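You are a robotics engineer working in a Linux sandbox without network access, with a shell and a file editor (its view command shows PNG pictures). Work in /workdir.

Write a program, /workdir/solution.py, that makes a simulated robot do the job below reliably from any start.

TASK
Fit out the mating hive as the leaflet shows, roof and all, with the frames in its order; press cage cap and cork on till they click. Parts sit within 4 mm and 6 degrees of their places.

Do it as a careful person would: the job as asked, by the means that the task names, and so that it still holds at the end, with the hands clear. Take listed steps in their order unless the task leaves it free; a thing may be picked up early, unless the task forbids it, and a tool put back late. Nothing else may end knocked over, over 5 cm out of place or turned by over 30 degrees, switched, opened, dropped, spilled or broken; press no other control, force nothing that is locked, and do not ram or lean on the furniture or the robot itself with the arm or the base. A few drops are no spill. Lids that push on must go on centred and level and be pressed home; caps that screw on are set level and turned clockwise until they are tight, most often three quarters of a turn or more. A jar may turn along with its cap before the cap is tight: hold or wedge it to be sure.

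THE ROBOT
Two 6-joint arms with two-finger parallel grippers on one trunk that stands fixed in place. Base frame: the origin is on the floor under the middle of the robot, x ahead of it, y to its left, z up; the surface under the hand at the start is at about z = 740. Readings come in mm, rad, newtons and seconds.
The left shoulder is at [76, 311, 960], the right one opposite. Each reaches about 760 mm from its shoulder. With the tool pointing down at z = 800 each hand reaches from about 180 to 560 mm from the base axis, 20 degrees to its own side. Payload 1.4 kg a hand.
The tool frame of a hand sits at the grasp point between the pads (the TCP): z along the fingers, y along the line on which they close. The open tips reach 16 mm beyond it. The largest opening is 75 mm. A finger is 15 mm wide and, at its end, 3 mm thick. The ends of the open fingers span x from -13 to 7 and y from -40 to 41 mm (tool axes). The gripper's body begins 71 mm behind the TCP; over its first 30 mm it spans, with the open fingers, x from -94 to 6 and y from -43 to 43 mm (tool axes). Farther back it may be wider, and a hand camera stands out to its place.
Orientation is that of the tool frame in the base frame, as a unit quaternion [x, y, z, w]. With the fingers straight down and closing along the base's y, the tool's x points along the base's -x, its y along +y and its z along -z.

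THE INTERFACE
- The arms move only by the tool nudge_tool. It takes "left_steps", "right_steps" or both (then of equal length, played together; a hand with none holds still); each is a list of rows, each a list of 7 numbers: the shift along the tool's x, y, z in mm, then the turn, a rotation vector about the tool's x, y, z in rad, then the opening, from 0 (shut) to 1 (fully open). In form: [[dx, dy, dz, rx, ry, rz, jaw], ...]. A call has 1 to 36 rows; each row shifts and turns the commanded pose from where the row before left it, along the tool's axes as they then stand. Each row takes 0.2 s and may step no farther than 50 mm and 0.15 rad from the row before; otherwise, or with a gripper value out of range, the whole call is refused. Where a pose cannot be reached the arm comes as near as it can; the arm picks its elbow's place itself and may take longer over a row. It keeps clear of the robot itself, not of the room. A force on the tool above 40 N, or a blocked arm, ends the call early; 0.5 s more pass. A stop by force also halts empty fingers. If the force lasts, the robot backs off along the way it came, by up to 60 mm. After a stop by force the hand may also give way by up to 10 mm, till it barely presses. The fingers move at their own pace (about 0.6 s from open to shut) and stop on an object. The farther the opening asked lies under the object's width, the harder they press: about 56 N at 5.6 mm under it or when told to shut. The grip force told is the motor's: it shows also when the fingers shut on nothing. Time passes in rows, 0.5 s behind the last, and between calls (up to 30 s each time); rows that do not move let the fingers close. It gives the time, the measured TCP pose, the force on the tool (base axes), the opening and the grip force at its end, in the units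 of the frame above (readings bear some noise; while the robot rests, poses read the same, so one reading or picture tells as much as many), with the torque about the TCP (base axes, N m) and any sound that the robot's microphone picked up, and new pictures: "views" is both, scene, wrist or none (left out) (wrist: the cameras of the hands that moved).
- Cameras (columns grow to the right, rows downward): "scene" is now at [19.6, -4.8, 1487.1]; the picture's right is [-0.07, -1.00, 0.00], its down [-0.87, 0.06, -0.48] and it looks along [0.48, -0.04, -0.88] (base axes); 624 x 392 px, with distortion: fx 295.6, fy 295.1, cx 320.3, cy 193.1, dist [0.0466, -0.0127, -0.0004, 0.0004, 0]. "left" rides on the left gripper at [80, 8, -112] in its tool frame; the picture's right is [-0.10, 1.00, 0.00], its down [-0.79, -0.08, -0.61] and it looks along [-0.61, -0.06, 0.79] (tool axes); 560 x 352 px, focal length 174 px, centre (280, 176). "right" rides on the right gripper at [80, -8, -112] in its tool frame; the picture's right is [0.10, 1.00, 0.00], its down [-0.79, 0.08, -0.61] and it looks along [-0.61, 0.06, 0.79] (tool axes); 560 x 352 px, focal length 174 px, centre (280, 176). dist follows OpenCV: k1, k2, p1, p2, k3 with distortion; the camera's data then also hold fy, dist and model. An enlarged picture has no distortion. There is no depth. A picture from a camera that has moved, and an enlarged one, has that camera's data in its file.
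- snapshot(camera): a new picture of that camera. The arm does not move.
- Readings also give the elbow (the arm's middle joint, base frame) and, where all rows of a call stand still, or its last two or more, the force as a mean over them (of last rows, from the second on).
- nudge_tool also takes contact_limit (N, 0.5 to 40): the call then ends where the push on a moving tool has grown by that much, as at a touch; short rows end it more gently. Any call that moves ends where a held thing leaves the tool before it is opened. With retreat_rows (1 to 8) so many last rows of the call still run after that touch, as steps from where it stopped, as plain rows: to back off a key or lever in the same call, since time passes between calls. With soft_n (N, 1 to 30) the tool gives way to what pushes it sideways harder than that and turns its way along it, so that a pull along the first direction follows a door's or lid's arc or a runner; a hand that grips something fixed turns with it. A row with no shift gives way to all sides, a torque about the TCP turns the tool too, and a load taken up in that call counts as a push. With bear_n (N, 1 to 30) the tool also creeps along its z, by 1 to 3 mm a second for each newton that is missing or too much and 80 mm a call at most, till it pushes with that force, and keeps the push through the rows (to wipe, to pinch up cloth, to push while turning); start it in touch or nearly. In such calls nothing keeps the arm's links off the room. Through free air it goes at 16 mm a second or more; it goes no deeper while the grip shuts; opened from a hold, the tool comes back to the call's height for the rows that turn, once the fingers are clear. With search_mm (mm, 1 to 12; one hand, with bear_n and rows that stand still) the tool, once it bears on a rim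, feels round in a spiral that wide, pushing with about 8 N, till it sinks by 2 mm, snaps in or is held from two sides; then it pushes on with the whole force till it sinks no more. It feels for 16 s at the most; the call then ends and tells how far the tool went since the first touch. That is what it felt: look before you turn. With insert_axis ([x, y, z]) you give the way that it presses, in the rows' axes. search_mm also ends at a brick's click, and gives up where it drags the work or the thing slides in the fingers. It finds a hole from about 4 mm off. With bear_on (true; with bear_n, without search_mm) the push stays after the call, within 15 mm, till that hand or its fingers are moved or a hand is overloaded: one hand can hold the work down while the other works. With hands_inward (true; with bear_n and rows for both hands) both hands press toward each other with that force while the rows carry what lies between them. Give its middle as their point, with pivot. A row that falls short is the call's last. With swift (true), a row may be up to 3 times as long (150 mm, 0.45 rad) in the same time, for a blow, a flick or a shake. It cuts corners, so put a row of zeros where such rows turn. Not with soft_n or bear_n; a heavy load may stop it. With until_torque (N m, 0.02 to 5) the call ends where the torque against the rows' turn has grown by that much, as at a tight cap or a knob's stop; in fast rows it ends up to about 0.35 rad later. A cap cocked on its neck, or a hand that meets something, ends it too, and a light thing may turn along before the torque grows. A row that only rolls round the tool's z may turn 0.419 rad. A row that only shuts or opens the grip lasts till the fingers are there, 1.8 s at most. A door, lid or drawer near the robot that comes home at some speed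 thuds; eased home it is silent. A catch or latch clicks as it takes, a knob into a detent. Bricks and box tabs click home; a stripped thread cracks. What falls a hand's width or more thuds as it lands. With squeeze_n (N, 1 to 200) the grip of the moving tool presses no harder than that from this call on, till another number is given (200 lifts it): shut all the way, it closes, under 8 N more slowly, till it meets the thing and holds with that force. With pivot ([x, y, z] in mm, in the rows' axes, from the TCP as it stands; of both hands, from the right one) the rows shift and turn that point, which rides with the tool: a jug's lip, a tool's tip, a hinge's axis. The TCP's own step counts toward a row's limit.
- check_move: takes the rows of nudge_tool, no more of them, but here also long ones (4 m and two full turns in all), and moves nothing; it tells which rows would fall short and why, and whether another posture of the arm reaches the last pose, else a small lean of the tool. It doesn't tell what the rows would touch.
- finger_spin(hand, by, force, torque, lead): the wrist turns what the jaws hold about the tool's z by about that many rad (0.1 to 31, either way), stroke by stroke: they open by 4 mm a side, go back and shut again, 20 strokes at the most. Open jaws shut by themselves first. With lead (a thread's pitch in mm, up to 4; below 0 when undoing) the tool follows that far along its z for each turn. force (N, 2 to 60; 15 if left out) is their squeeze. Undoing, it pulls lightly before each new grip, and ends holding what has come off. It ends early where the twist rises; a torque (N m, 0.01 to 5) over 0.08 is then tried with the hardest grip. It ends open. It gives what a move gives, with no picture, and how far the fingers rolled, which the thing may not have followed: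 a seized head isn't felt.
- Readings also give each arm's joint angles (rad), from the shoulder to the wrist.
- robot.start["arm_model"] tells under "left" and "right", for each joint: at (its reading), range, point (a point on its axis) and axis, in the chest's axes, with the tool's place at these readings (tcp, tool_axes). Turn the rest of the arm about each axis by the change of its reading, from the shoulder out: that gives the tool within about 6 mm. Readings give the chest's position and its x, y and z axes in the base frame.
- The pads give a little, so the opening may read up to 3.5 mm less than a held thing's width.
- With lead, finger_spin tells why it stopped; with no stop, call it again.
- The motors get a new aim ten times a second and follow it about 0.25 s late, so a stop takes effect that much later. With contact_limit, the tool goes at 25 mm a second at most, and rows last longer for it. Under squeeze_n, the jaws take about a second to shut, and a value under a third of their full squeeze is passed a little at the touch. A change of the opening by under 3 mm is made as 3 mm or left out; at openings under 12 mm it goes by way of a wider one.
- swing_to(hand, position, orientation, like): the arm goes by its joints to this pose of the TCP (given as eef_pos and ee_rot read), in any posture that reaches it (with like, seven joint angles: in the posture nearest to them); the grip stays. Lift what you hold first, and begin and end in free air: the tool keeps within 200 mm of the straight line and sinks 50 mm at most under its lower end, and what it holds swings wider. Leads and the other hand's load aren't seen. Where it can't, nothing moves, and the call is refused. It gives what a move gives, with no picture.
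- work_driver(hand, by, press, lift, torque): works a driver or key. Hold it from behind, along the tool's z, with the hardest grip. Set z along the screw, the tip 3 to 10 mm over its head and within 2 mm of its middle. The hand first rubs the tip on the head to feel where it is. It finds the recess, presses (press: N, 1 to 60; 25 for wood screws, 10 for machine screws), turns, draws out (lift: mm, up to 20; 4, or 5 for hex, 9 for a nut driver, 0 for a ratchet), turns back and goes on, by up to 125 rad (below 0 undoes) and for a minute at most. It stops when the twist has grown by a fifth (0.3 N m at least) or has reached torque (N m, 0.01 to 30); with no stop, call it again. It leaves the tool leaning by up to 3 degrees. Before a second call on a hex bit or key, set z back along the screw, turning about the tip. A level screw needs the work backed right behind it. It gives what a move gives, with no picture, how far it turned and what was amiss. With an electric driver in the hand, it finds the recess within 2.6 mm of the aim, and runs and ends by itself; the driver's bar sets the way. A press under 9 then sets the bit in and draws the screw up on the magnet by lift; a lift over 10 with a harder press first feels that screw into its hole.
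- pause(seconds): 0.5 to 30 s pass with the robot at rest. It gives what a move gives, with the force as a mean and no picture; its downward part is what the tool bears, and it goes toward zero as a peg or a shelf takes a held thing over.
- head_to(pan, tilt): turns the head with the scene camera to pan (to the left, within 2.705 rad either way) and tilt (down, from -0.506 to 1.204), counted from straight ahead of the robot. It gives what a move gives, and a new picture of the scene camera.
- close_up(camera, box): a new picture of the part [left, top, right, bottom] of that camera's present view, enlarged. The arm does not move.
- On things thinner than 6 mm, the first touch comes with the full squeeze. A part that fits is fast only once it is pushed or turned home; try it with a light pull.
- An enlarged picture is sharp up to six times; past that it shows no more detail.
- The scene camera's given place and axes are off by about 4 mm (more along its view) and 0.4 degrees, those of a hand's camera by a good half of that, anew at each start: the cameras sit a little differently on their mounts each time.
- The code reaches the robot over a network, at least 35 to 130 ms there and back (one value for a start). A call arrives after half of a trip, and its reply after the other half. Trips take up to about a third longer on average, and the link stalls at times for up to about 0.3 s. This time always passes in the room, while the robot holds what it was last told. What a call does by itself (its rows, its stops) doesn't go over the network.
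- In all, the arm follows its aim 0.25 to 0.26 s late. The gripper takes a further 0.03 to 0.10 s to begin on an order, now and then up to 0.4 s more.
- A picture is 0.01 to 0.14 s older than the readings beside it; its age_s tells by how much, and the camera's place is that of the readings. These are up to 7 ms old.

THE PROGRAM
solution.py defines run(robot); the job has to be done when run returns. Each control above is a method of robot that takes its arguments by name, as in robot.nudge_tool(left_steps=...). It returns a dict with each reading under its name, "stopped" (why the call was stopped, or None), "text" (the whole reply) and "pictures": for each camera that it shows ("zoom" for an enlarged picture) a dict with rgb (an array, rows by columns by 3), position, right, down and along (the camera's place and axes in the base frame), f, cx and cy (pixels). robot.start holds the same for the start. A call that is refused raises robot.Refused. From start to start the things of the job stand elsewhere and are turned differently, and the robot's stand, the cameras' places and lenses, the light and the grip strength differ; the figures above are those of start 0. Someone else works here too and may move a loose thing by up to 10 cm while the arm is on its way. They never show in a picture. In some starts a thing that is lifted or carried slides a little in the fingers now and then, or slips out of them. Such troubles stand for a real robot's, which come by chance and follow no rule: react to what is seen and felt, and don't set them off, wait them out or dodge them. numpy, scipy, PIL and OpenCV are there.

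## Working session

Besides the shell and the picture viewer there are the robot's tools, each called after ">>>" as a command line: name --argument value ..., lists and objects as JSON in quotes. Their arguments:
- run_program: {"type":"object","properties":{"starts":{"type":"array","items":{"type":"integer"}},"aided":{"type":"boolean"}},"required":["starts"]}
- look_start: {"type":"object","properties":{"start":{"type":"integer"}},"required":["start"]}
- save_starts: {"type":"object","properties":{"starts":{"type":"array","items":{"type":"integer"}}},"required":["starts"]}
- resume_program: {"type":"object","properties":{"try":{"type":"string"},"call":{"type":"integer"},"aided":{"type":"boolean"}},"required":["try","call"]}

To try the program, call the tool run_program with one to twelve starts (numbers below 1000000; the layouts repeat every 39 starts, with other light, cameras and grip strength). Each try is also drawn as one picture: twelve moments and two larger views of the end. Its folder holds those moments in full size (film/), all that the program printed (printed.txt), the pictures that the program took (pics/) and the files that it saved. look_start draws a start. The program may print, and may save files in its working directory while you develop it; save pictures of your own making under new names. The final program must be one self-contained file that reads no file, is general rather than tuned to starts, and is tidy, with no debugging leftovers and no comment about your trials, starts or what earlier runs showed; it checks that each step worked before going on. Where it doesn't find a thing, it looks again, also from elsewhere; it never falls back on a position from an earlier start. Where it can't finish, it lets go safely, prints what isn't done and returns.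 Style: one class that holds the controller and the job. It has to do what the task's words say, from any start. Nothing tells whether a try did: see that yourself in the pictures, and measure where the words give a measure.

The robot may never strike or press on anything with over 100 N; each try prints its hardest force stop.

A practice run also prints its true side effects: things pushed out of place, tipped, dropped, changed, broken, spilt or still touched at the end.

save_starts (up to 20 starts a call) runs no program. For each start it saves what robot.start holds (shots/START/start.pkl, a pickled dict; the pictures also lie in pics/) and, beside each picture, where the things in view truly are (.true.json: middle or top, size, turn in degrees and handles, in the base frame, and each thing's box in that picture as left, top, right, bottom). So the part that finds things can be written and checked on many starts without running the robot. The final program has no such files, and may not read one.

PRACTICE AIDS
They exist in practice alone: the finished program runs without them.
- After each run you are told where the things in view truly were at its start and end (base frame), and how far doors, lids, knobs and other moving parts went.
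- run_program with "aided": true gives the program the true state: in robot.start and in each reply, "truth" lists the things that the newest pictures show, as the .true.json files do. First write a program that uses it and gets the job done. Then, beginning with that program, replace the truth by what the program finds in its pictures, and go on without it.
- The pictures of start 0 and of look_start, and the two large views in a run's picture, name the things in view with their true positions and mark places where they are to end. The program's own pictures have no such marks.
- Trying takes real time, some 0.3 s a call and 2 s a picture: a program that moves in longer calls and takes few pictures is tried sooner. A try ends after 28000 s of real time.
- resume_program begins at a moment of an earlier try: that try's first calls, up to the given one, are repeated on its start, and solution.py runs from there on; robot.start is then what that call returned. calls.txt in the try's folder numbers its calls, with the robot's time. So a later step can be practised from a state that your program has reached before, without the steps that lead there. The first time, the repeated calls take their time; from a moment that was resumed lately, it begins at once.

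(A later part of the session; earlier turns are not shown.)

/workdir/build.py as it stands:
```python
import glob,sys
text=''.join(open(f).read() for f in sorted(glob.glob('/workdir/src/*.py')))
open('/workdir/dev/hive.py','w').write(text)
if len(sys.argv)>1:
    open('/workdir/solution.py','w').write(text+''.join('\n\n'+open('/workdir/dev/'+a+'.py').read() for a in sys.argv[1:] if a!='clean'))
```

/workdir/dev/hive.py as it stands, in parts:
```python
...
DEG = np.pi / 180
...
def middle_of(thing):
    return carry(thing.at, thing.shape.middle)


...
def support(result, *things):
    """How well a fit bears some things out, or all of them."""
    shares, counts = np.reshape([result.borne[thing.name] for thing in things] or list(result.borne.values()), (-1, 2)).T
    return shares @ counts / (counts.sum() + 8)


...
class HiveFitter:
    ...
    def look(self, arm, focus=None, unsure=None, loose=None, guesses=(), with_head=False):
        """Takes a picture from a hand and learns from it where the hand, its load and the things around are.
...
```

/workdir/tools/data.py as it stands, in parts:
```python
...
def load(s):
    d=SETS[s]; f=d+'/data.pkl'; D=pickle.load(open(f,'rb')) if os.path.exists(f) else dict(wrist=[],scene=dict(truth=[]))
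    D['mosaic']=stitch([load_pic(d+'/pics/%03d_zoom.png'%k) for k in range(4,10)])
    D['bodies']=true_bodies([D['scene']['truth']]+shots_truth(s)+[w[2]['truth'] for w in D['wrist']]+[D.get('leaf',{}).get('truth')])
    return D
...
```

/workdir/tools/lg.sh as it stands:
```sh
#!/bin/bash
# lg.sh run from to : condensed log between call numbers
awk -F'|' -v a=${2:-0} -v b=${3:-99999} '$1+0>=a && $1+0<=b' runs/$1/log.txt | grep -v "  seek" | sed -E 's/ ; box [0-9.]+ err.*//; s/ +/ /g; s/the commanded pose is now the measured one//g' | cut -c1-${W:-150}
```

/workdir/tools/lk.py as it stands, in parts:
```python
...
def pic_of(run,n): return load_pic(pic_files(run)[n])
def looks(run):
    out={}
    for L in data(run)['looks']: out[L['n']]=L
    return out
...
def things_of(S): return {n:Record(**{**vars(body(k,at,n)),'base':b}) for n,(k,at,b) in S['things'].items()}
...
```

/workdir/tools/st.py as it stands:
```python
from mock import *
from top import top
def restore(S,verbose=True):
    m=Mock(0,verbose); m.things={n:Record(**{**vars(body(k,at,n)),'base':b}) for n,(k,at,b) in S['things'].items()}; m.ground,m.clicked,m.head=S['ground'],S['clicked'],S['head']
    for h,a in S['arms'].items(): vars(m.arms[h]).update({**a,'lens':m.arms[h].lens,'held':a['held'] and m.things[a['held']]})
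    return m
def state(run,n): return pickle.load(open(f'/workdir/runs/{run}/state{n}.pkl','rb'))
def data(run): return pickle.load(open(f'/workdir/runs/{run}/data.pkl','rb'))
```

View /tmp/m1.png

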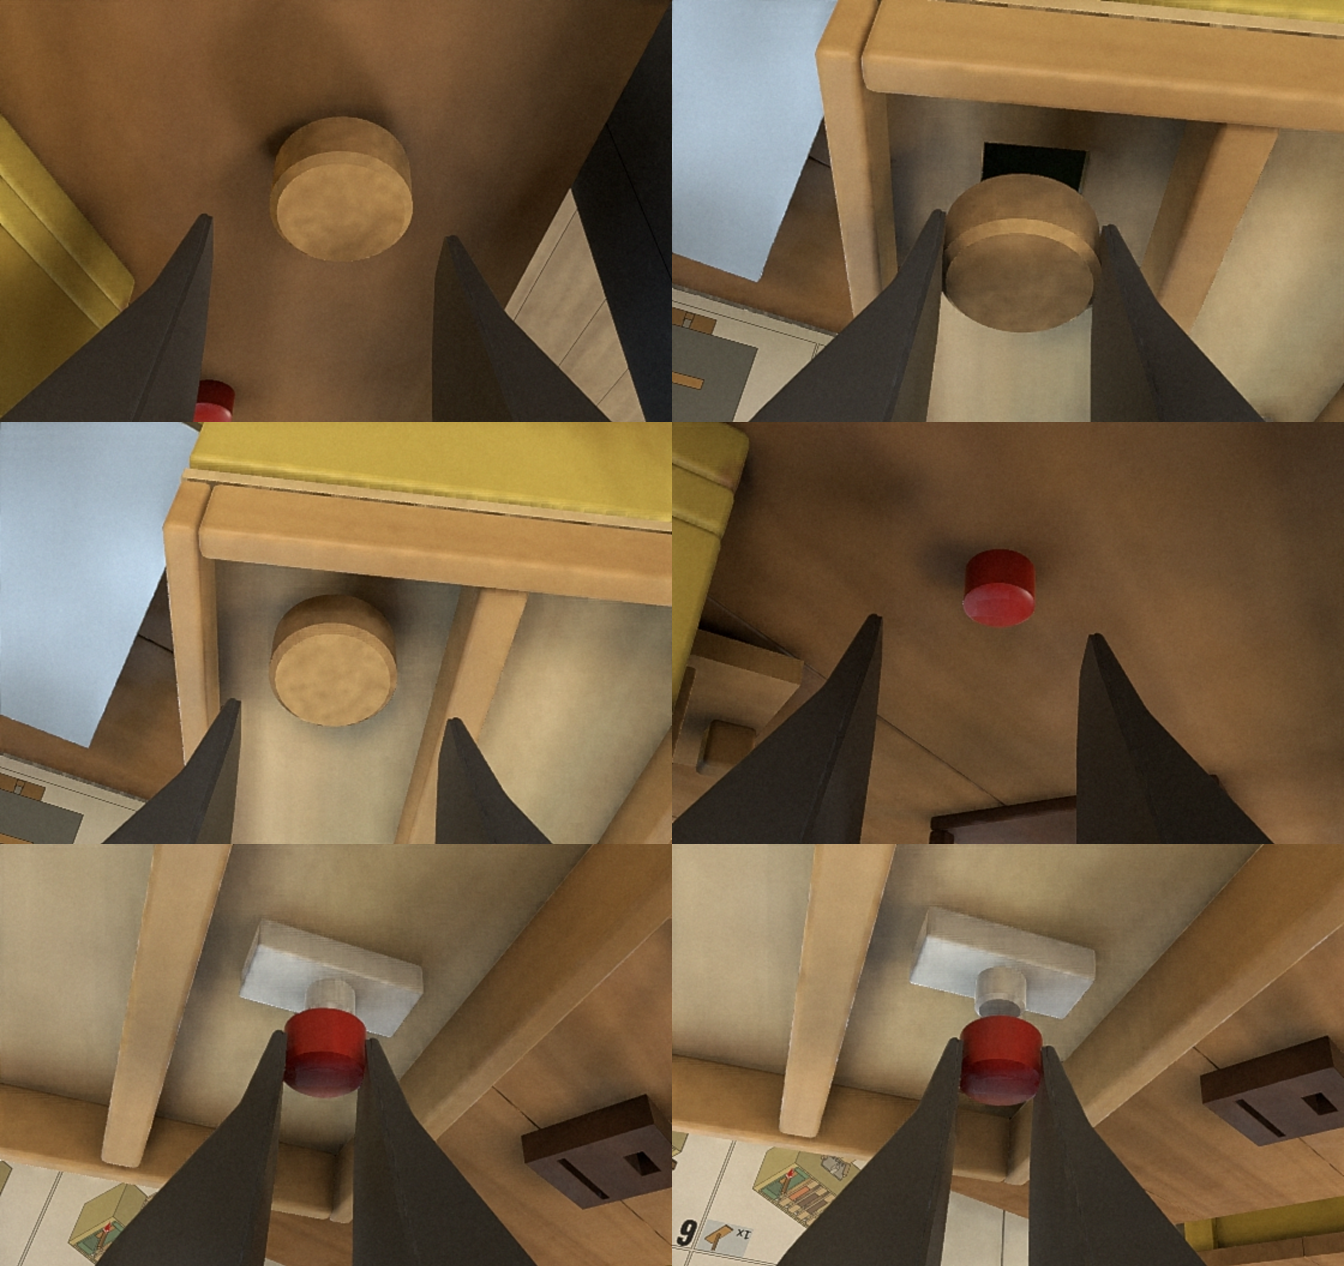

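View /tmp/m.png

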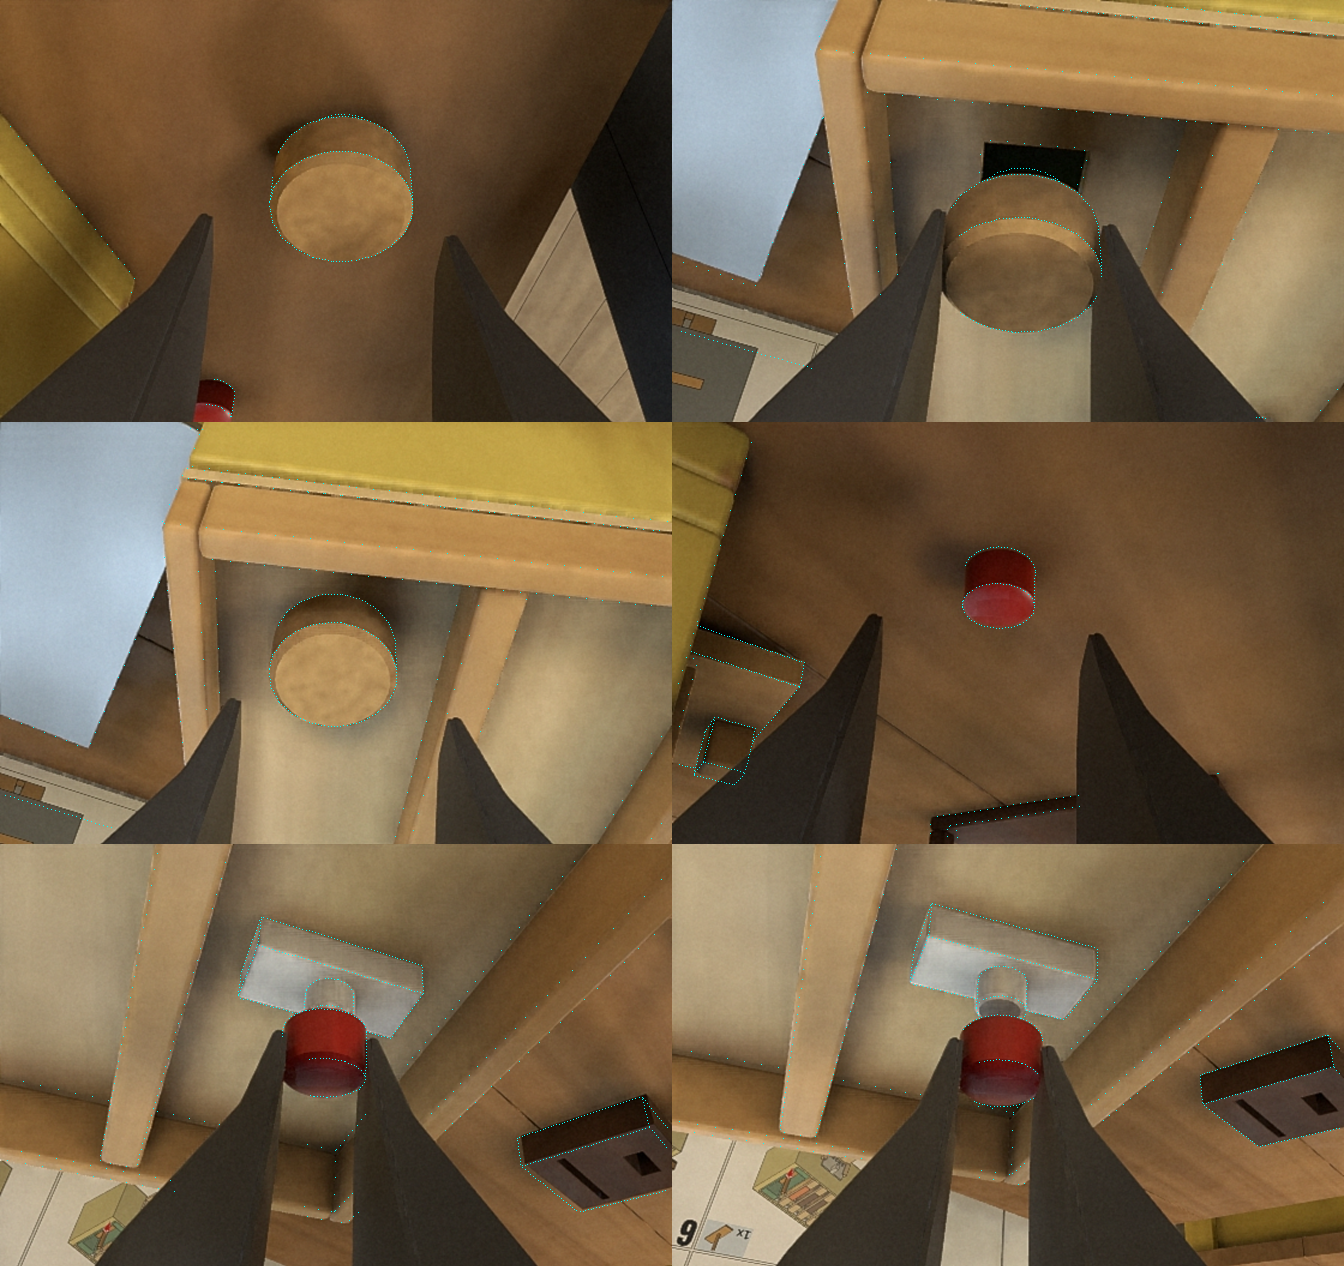

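```bash
cd /workdir/tools && python3 - <<'E'
import pickle
T=pickle.load(open('/workdir/runs/026_start25/alltruth.pkl','rb'))
for n,t in T.items(): print(n,{k:v for k,v in t.items() if k not in('name','box')})
E
cat mock.py | head -80
```

```text
hive box {'centre': [485.0, -109.0, 807.0], 'size': [238.0, 169.0, 135.0], 'yaw': -152.0, 'tilt': 0, 'foot_top_z': [740.0, 875.0]}
landing board {'centre': [451.0, -42.0, 759.0], 'size': [90.0, 79.0, 26.0], 'yaw': -152.0, 'tilt': 2, 'foot_top_z': [745.0, 773.0]}
mouse guard {'centre': [444.0, -30.0, 794.0], 'size': [80.0, 26.0, 56.0], 'yaw': -152.0, 'tilt': 2, 'foot_top_z': [765.0, 822.0]}
foundation frame {'centre': [557.0, -75.0, 824.0], 'size': [19.0, 146.0, 94.0], 'yaw': -152.0, 'tilt': 0, 'foot_top_z': [777.0, 871.0]}
brood frame[25. 15. 53.] {'centre': [370.0, 220.0, 797.0], 'size': [19.0, 146.0, 94.0], 'yaw': -90.0, 'tilt': 0, 'foot_top_z': [750.0, 844.0]}
brood frame[25. 23. 53.] {'centre': [370.0, 340.0, 797.0], 'size': [19.0, 146.0, 94.0], 'yaw': -90.0, 'tilt': 0, 'foot_top_z': [750.0, 844.0]}
honey frame {'centre': [465.0, -124.0, 824.0], 'size': [19.0, 146.0, 94.0], 'yaw': -153.0, 'tilt': 0, 'foot_top_z': [777.0, 871.0]}
frame feeder {'centre': [422.0, -149.0, 824.0], 'size': [46.0, 146.0, 94.0], 'yaw': 27.0, 'tilt': 0, 'foot_top_z': [777.0, 871.0]}
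feeder float {'centre': [422.0, -151.0, 823.0], 'size': [34.0, 104.0, 84.0], 'yaw': 27.0, 'tilt': 0, 'foot_top_z': [781.0, 865.0]}
crown board {'centre': [485.0, -115.0, 890.0], 'size': [238.0, 160.0, 30.0], 'yaw': -152.0, 'tilt': 0, 'foot_top_z': [875.0, 905.0]}
queen cage {'centre': [492.0, -68.0, 861.0], 'size': [18.0, 40.0, 73.0], 'yaw': -152.0, 'tilt': 0, 'foot_top_z': [825.0, 898.0]}
hive roof {'centre': [486.0, -114.0, 900.0], 'size': [259.0, 181.0, 66.0], 'yaw': 28.0, 'tilt': 0, 'foot_top_z': [867.0, 933.0]}
cage cap {'centre': [492.0, -68.0, 896.0], 'size': [19.0, 19.0, 12.0], 'yaw': 33.0, 'tilt': 0, 'foot_top_z': [890.0, 902.0]}
feed cork {'centre': [437.0, -183.0, 885.0], 'size': [36.0, 35.0, 24.0], 'yaw': 4.0, 'tilt': 0, 'foot_top_z': [873.0, 897.0]}
parts block {'centre': [550.0, 310.0, 752.0], 'size': [100.0, 90.0, 24.0], 'yaw': -90.0, 'tilt': 0, 'foot_top_z': [740.0, 764.0]}
frame rack {'centre': [370.0, 250.0, 787.0], 'size': [250.0, 148.0, 94.0], 'yaw': -90.0, 'tilt': 0, 'foot_top_z': [740.0, 834.0]}
leaflet {'centre': [791.0, -104.0, 873.0], 'size': [420.0, 193.0, 265.0], 'yaw': -83.0, 'tilt': 0, 'foot_top_z': [740.0, 1005.0]}
brood frame[24. 31. 54.] {'centre': [362.0, 458.0, 813.0], 'size': [19.0, 146.0, 94.0], 'yaw': -119.0, 'tilt': 1, 'foot_top_z': [765.0, 861.0]}
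brood frame[24. 31. 52.] {'centre': [361.0, 458.0, 787.0], 'size': [19.0, 146.0, 94.0], 'yaw': -119.0, 'tilt': 0, 'foot_top_z': [740.0, 834.0]}
brood frame[35. -6. 62.] {'centre': [528.0, -93.0, 927.0], 'size': [19.0, 146.0, 94.0], 'yaw': -152.0, 'tilt': 0, 'foot_top_z': [879.0, 974.0]}
brood frame[35. -6. 56.] {'centre': [527.0, -92.0, 839.0], 'size': [19.0, 146.0, 94.0], 'yaw': -152.0, 'tilt': 1, 'foot_top_z': [791.0, 887.0]}
brood frame[35. -6. 55.] {'centre': [528.0, -93.0, 824.0], 'size': [19.0, 146.0, 94.0], 'yaw': -152.0, 'tilt': 0, 'foot_top_z': [777.0, 871.0]}
brood frame[20. 33. 54.] {'centre': [301.0, 497.0, 810.0], 'size': [19.0, 146.0, 94.0], 'yaw': -119.0, 'tilt': 0, 'foot_top_z': [763.0, 858.0]}
brood frame[20. 33. 52.] {'centre': [304.0, 501.0, 787.0], 'size': [19.0, 146.0, 94.0], 'yaw': -120.0, 'tilt': 0, 'foot_top_z': [740.0, 834.0]}
brood frame[33. -7. 63.] {'centre': [495.0, -103.0, 940.0], 'size': [19.0, 146.0, 94.0], 'yaw': -151.0, 'tilt': 0, 'foot_top_z': [893.0, 988.0]}
brood frame[33. -7. 62.] {'centre': [496.0, -109.0, 928.0], 'size': [19.0, 146.0, 94.0], 'yaw': -152.0, 'tilt': 1, 'foot_top_z': [881.0, 976.0]}
brood frame[33. -7. 56.] {'centre': [494.0, -107.0, 840.0], 'size': [19.0, 146.0, 94.0], 'yaw': -152.0, 'tilt': 1, 'foot_top_z': [792.0, 887.0]}
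brood frame[33. -7. 55.] {'centre': [496.0, -107.0, 824.0], 'size': [19.0, 146.0, 94.0], 'yaw': -152.0, 'tilt': 0, 'foot_top_z': [777.0, 871.0]}
"planning-only run of the whole job with ideal arms"
from data import *
import traceback
START=pickle.load(open('/workdir/shots/0/start.pkl','rb'))
GROUNDS=pickle.load(open('/workdir/dev/grounds.pkl','rb'))
class Fake: start=START
class Mock(HiveFitter):
    def __init__(s,k,verbose=False):
        W=layouts()[k]
        super().__init__(Fake); s.things=W; s.ground=GROUNDS[k]
        for a in s.arms.values(): a.q=a.aim=solve(a.hand,PARKING[a.hand])[0]; a.parked=True
        s.ev=[]; s.v=verbose; s.rows=0; s.nl=0; s.width=0; s.target=None
    def say(s,t):
        s.ev.append(t)
        if s.v: print('  ',t,flush=True)
    def survey(s): return True
    def relax(s,arm): pass
    def drive(s,arm,path,speed,loads=None):
        P=paced(arm.hand,np.r_[[arm.q],path],speed); s.rows+=len(P)+4; T=forward(arm.hand,P)
        balls=np.concatenate([carry_balls(T,hand_balls(arm.hand,arm.opening)),arm_balls(arm.hand,P)[:,3:]],1)
        for o in s.obstacles(arm.held,s.target):
            g=gaps(balls,[o]).min()
            if g<-.5: s.say('HIT(%s %.0f)'%(o.name,g))
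        if over_table(balls).min()<-2: s.say('HIT(table %.0f)'%over_table(balls).min())
        arm.q=arm.aim=P[-1]; arm.parked=False; arm.opening=arm.jaw if arm.jaw else arm.opening
        if arm.held: arm.held.at=tool_of(arm)@arm.grip
    def settle(s,arm,goal,point,weights,within,tries=5):
        q,r=solve(arm.hand,goal)
        if r<0: s.say('UNREACH')
        arm.q=q; s.rows+=10
        if arm.held: arm.held.at=tool_of(arm)@arm.grip
    def set_jaws(s,arm,o): arm.jaw=min(o,75); arm.opening=arm.jaw or s.width-1; s.rows+=5
    def press(s,*a): s.heard='snap'; s.rows+=20
    def look(s,arm,*a,**k): s.nl+=1; return Record(borne={n:(1,100) for n in s.things},views=[])
    def pinch(s,thing,move): s.width=move.width; s.target=thing; return super().pinch(thing,move)
    def drag(s,thing,route): s.say('drag(%s)'%thing.name[:5]); super().drag(thing,route)
    def shove(s,thing,st): s.say('%s(%s,%s%.0f,%.0f)'%('draw' if st.bearing else 'shove',thing.name[:5],st.hand[0],np.linalg.norm(st.shift),diff(thing.at,st.poses[0,-1])[5])); s.target=thing; s.arms[st.hand].opening=0; super().shove(thing,st)
    def move_to_stop(s,thing,m): s.say('stop(%s,%s%.0f)'%(thing.name[:5],m.hand[0],m.cost)); super().move_to_stop(thing,m)
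    def insert(s,arm,part,way,gates,engaged):
        s.say('%s:%s%.0f'%(part.name[:3],arm.hand[0],arm.origin.cost)); super().insert(arm,part,way,gates,engaged); s.eng=engaged
    def inspect(s,arm,part):
        th=s.things[part.name]; seat=s.things[part.base].at@part.seat
        if part.name!='guard' or s.eng:
            c=seat@likenesses(part.kind); th.at=c[np.linalg.norm(turn_of(c@inverse(th.at)),axis=1).argmin()]
        return super().inspect(arm,part)
    def persist(s,action):
        for _ in range(20):
            try:
                if action(): return True
            except RuntimeError as e: s.say('FAIL(%s)'%e); return False
        s.say('FAIL(loop)')
def failed(k):
    m=Mock(k,True)
    for n,(kind,at,base) in pickle.load(open('/tmp/f/%d.pkl'%k,'rb')).items(): m.things[n].at,m.things[n].base=at,base
    return m
if __name__=='__main__':
    import io,contextlib
    for k in map(int,sys.argv[1:]):
        t=time.time(); m=Mock(k,not os.environ.get('QUIET'))
        try:
            with contextlib.redirect_stdout(sys.stdout if m.v else io.StringIO()): m.run()
        except Exception: m.say(traceback.format_exc())
        if any('FAIL' in e for e in m.ev):
            from top import top
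            os.makedirs('/tmp/f',exist_ok=True); pickle.dump({n:(t.kind,t.at,t.base) for n,t in m.things.items()},open('/tmp/f/%d.pkl'%k,'wb'))
            cv2.imwrite('/tmp/f/%d.png'%k,top(m.things.values(),k=.42,title='%d %s'%(k,m.ev[-1][:60])))
        print(k,'%.0fs sim%.0f looks%d'%(time.time()-t,m.rows*.2,m.nl),' '.join(m.ev),flush=True)
```

```bash
cd /workdir/tools && cat > rp.py <<'E'
"replay of recorded looks with the present code"
from lk import *
KIND={'hive box':'box','mouse guard':'guard','frame feeder':'feeder','feeder float':'float','queen cage':'cage','cage cap':'cap','feed cork':'cork','hive roof':'roof','frame rack':'rack'}
class Replay(HiveFitter):
    def __init__(s,run,L):
        super().__init__(Fake); S=L['pre']; s.things=things_of(S); s.ground,s.clicked,s.head=S['ground'],set(S['clicked']),S['head']
        for h,a in S['arms'].items(): vars(s.arms[h]).update({**a,'lens':s.arms[h].lens,'held':a['held'] and s.things[a['held']]})
        s.pics=[pic_of(run,L['n']-len(L['views'])+1+k) for k in range(len(L['views']))]; s.L=L
    def order(s,control,camera,**k): p=s.pics[camera=='scene']; return {'pictures':{'zoom':p,camera:p}}
    def go(s,**k):
        L=s.L; T=s.things
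        return s.look(s.arms[L['hand']],None,T.get(L['unsure']),T.get(L['loose']),L['guesses'],**{'with_head':len(s.pics)>1,**k})
def true_of(L,th):
    c=[t for t in L['truth'] or [] if KIND.get(t['name'],t['name'])==th.kind]
    return min(c,key=lambda t:np.linalg.norm(t['centre']-middle_of(th))) if c else None
def rel_err(m,L,a,b):
    ta,tb=true_of(L,a),true_of(L,b)
    if ta and tb: return (middle_of(a)-ta['centre'])-(middle_of(b)-tb['centre']),np.arccos(a.at[2,2].clip(-1,1))/DEG-ta['tilt']
if __name__=='__main__':
    kinds=sys.argv[1].split(','); E={}
    for run in sys.argv[2:]:
        for n,L in looks(run).items():
            held=L['pre']['arms'][L['hand']]['held']
            if not held or not L['unsure'] or not any(k in held for k in kinds): continue
            m=Replay(run,L); r=m.go(); a,b=m.things[held],m.things[L['unsure']]; e=rel_err(m,L,a,b)
            if e is None: continue
            E.setdefault((run,a.kind),[]).append(np.r_[e[0],e[1],support(r,a),support(r,b)])
            if os.environ.get('V'): print(run,n,held,e[0].round(1),'%.0f'%e[1],'%.2f %.2f'%(support(r,a),support(r,b)))
    for k,v in E.items():
        v=np.array(v); print(k,len(v),'mean',v[:,:4].mean(0).round(1),'rms xy %.1f z %.1f tilt %.1f'%(np.sqrt((v[:,:2]**2).sum(1).mean()),np.sqrt((v[:,2]**2).mean()),np.sqrt((v[:,3]**2).mean())),'sup',v[:,4:].mean(0).round(2))
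E
cd /workdir && python3 build.py && cd tools && time python3 rp.py cork,cap,cage,guard,float 026_start25 026_start20 026_start29 026_start19
```

```text
('026_start25', 'guard') 4 mean [-1.4  1.   1.8 -0.1] rms xy 2.1 z 2.2 tilt 0.4 sup [0.54 0.51]
('026_start25', 'float') 4 mean [-0.  -0.8  3.9  0.1] rms xy 0.9 z 3.9 tilt 0.5 sup [0.64 0.73]
('026_start25', 'cage') 3 mean [-0.9  1.4  1.5  0.3] rms xy 2.3 z 1.6 tilt 0.6 sup [0.57 0.57]
('026_start25', 'cork') 3 mean [-1.7 -0.6 -0.2 -0.4] rms xy 1.9 z 0.3 tilt 0.6 sup [0.53 0.59]
('026_start25', 'cap') 8 mean [ 1.3 -0.3 -1.   0.7] rms xy 2.5 z 1.2 tilt 3.4 sup [0.59 0.37]
('026_start20', 'guard') 4 mean [-0.3  1.2  1.  -0.3] rms xy 1.3 z 1.0 tilt 0.3 sup [0.56 0.52]
('026_start20', 'float') 4 mean [-0.5  1.3  3.9 -0.1] rms xy 1.6 z 4.2 tilt 0.7 sup [0.69 0.65]
('026_start20', 'cage') 4 mean [-0.7 -0.5  1.4  0.6] rms xy 1.4 z 1.5 tilt 0.8 sup [0.55 0.59]
('026_start20', 'cork') 25 mean [-6.7 -3.8  0.8  0.2] rms xy 8.2 z 1.8 tilt 1.8 sup [0.48 0.56]
('026_start20', 'cap') 16 mean [ 6.3 -1.6 -2.   0.1] rms xy 7.0 z 2.2 tilt 2.3 sup [0.69 0.58]
('026_start29', 'guard') 10 mean [-2.2  0.8  2.4 -0.2] rms xy 2.8 z 3.0 tilt 0.6 sup [0.59 0.52]
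('026_start29', 'float') 4 mean [-0.3 -0.2  3.6  0.3] rms xy 0.5 z 3.6 tilt 0.4 sup [0.64 0.68]
('026_start19', 'guard') 4 mean [3.5 0.8 7.9 6.3] rms xy 4.4 z 7.9 tilt 7.1 sup [0.54 0.45]
real	0m28.861s
user	0m56.711s
sys	0m0.351s
```

```bash
cd /workdir; W=150 tools/lg.sh 026_start20 445 484 | grep -E "look|PINCH"; W=150 tools/lg.sh 026_start20 571 620 | grep -E "look|PINCH"; W=150 tools/lg.sh 026_start20 783 870 | grep -E "look|PINCH"
```

```text
445|713 look l [3.4 -0.9 -0.7 0 -0.5 -0.1] 0.55 float 0.67 err[-5.2 -4.1 0]
448|716 look l [1.7 1.5 0.6 -0.1 -0.1 0.4] 0.55 float 0.50 err[-5.7 -5.2 0]
456|730 look l [1.2 -0.6 1.6 0 -0.4 0] grip[1.1 -3.4 -3.2 -1 -0.1 0.2] 0.64 float 0.67 rel[-0.7 0.1 3.4] tilt 1/2 TRUE[79.1 -7.8 145.5] y179 ; feede 0
459|733 look l [-0.2 0.6 -1.7 0.2 0.3 0.1] grip[0.1 -0.1 -0.2 -0.1 0.1 0.2] 0.68 float 0.71 rel[-0.9 -0.5 5.3] tilt 1/0 TRUE[76.5 0.3 132.5] y179 ; fe
461|734 look l [0.3 -0.2 1.5 -0.1 -0.1 -0.1] grip[0.1 2.1 2.2 1.3 -0.4 0] 0.67 float 0.68 rel[-0.4 1 1.2] tilt 1/1 TRUE[75.2 -0.2 132.5] y179 ; feede 
467|740 look l [-0.3 0 -0.6 0 0.1 0] grip[-0.1 -1.8 -1.8 -1.2 0.3 0] 0.67 float 0.71 rel[0 -0.9 3.8] tilt 1/0 TRUE[73.8 1.6 138.5] y179 ; feede 0.61 r
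483|763 look l [-0.4 0.3 -0.6 0.2 0 0] 0.64 float 0.61 rel[0.3 -3.8 1.7] TRUE[74.3 0.3 41.5] y-180
483|763 PINCH crown board right cost 1.5 open [37 37] tool [4 0 27] z [0 4 -9] at [321 -303 755]
571|888 look l [-3.1 1.4 0.4 0.5 0.4 0] 0.57 cage 0.66 rel[1.7 -3.4 0.3] TRUE[-26.2 -42.8 85] y-179
571|888 PINCH cork right cost 16.9 open [51 45] tool [8 -5 27] z [-6 4 -7] at [253 175 752]
575|904 look r [-2.6 -1.7 -0.3 -0.9 0 0.2] 0.56 cork 0.36 err[-4.3 -3.8 0]
579|908 look r [0.2 -0.4 -1.5 -0.4 -0.7 0.3] 0.43 cork 0.41 err[2.5 -7.2 0]
589|928 look r [-1.5 4.2 4.1 0.4 0 0.8] grip[2.2 -0.5 -0.2 -1.4 -3.3 -0.1] 0.63 cork 0.41 rel[7.2 -0.1 -1] tilt 1/3 TRUE[70.5 30.3 179.5] y30 ; crown 
592|932 look r [0 -1.3 0.6 -0.2 -0.1 -0.1] grip[0.1 -1.4 -0.2 -1.5 -0.7 0.2] 0.50 cork 0.37 rel[5.8 -0.5 -0.3] tilt 2/2 TRUE[69.6 37.5 147.5] y29 ; cr
597|937 look r [-0.7 -0.4 -1.4 -0.2 0.2 0] grip[0 0 0 0 0 0] 0.47 cork 0.24 rel[6.2 -0.6 0.2] tilt 2/1 TRUE[71 35.7 143.5] y29 ; crown 0.47 rel[0 -0.5
600|939 look r [0 0 0 0 0 0] grip[-3.7 1.6 -2.3 1 2.3 0.1] 0.48 cork 0.28 rel[9.9 0.2 2.6] tilt 2/2 TRUE[70.5 34.8 145.5] y29 ; crown 0.46 rel[0.2 -0.
608|949 look r [0.4 -0.1 0.2 0.1 0 0] grip[0.9 -0.7 0.9 1.7 3.3 -0.1] 0.51 cork 0.36 rel[6.8 -0.2 1.5] tilt 3/4 TRUE[66.9 32.1 143.5] y29 ; crown 0.48
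614|955 look r [0 0.8 0.4 0.1 -0.1 0.1] grip[0.7 1.2 0.1 0.8 -0.1 -0.2] 0.51 cork 0.32 rel[6.7 -0.7 1] tilt 1/2 TRUE[68.3 32.5 144.5] y29 ; crown 0.50
617|958 look r [0 0.1 0.1 0.2 0.1 -0.1] grip[-0.2 -0.2 0 0 0 0.1] 0.50 cork 0.33 rel[6.7 -0.2 1] TRUE[68.3 34.8 144.5] y29 ; crown 0.48 rel[-0.2 0.2 -
784|1185 look r [4.7 0.2 1.2 0.1 -0.2 -0.5] 0.48 cap 0.44 err[-3.7 -4.9 0]
786|1187 look r [0.1 -0.9 0.7 0.1 0.1 -0.4] 0.57 cap 0.57 err[-3.1 -4.8 0]
797|1209 look r [-2.2 0.4 -0.1 0.5 0.3 0] grip[0 0.3 1.5 4 -3.7 0] 0.63 cap 0.58 rel[2.3 0.3 -1.8] tilt 1/6 TRUE[-24.5 -50.4 186.5] y79 ; cage 0.64 re
800|1213 look r [-2.2 2.1 -2.9 -0.6 0 0.4] grip[-0.8 -1.9 0.1 -3.2 3.1 0] 0.75 cap 0.68 rel[0.9 0.2 -1.9] tilt 5/5 TRUE[-28.5 -47.2 160.5] y78 ; cage 
805|1217 look r [-0.2 0.6 0.6 0.1 -0.1 0] grip[-2 -1.4 0 0.5 -0.4 -0.1] 0.70 cap 0.71 rel[-1.9 2.6 -1.6] tilt 2/1 TRUE[-25.4 -47.7 165.5] y77 ; cage 0
808|1220 look r [0.6 -0.8 0 0 -0.1 -0.2] grip[0 -0.1 0 -0.2 -0.1 -0.1] 0.71 cap 0.74 rel[-1.6 2.6 -1.7] tilt 2/1 TRUE[-25.4 -47.7 165.5] y77 ; cage 0.
818|1232 look r [-1.1 1.7 -0.9 0 0 0.2] grip[0.5 0.5 -0.9 -3.3 2.9 0.1] 0.70 cap 0.69 rel[0.2 2.2 -1.7] tilt 1/4 TRUE[-26.8 -52.6 163.5] y75 ; cage 0.
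824|1238 look r [0.1 -0.4 0.3 0.1 0.1 -0.1] grip[-0.4 -0.2 0.1 0 0.5 -0.1] 0.64 cap 0.68 rel[-0.7 2.2 -1.6] tilt 2/2 TRUE[-27.2 -49 166.5] y76 ; cage 
826|1239 look r [0.1 0 0.7 0.1 -0.1 0] grip[-0.1 0 0 0 0 0] 0.64 cap 0.70 rel[-0.5 1.7 -1.2] tilt 2/1 TRUE[-26.7 -48.1 164.5] y77 ; cage 0.68 rel[4.2 
832|1246 look r [-0.8 0.7 -1.7 -0.1 0.2 0.1] grip[0.3 0.3 -0.1 -0.2 -0.1 0] 0.63 cap 0.73 rel[0.1 2 -2.1] tilt 3/0 TRUE[-27.2 -49 164.5] y76 ; cage 0.
835|1248 look r [0 0.2 0.1 0.1 0 0] grip[-0.3 -0.3 0.1 0.1 0.1 0] 0.62 cap 0.71 rel[-0.2 2.4 -1.5] tilt 3/1 TRUE[-26.3 -47.2 164.5] y77 ; cage 0.61 re
839|1254 look r [1.4 -2.2 -0.5 -0.1 0 -0.3] grip[0.3 0.1 0.7 2.9 -2.9 -0.1] 0.62 cap 0.62 rel[0.1 2 -2.8] tilt 4/4 TRUE[-24.5 -45.9 160.5] y76 ; cage 
844|1258 look r [0.4 0.9 1.1 0.1 -0.3 0] grip[-0.5 -0.4 0.1 0.7 -0.7 0.1] 0.63 cap 0.62 rel[-1.4 2.8 -5.1] TRUE[-23.6 -50.8 168.5] y76 ; cage 0.73 rel
848|1264 look r [-0.8 2.2 -0.1 0.1 -0.1 0.3] grip[0.2 0.2 -0.1 0.1 0.1 0] 0.70 cap 0.73 rel[-1.1 3.2 -2.2] tilt 2/0 TRUE[-27.6 -52.1 167.5] y77 ; cage
851|1266 look r [0 -0.1 0.2 0 0 0] grip[-0.2 -0.2 0.1 0 0 -0.1] 0.71 cap 0.73 rel[-2.3 3.1 -2.2] tilt 2/1 TRUE[-26.3 -49.5 164.5] y77 ; cage 0.67 rel[
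854|1270 look r [-0.2 -0.1 -1.3 -0.2 0 0] grip[0.4 0 -0.8 -4.3 4 0] 0.68 cap 0.65 rel[-1 1.5 -1.4] tilt 1/6 TRUE[-24 -47.3 158.5] y78 ; cage 0.09 rel[
858|1274 look r [-1 0.4 0.8 0.2 0.1 0] grip[-0.4 0.1 0 0.6 -0.4 0] 0.61 cap 0.70 rel[-0.2 2.4 -1.6] tilt 4/1 TRUE[-13.8 -49.1 164.5] y79 ; cage 0.60 r
861|1276 look r [0.4 0.2 0.5 0.1 -0.1 0] grip[0.2 0.1 0 -0.1 0.1 0] 0.62 cap 0.71 rel[-0.6 2.1 -1.8] tilt 2/1 TRUE[-22.7 -46.8 165.5] y79 ; cage 0.61 
870|1288 look r [2.7 -0.7 -0.7 0.4 0 -0.4] 0.62 cap 0.72 rel[-1.6 1.7 -1.4] tilt 0/3 TRUE[-26.7 -45.9 150.5] y79
870|1288 PINCH cap left cost 7.1 open [45 45] tool [-3 -5 20] z [5 0 -9] at [496 17 895]
```

```bash
cd /workdir/tools && python3 lk.py 1.2 026_start20:459,467,579,592,805,835
```

```text
(no output)
```

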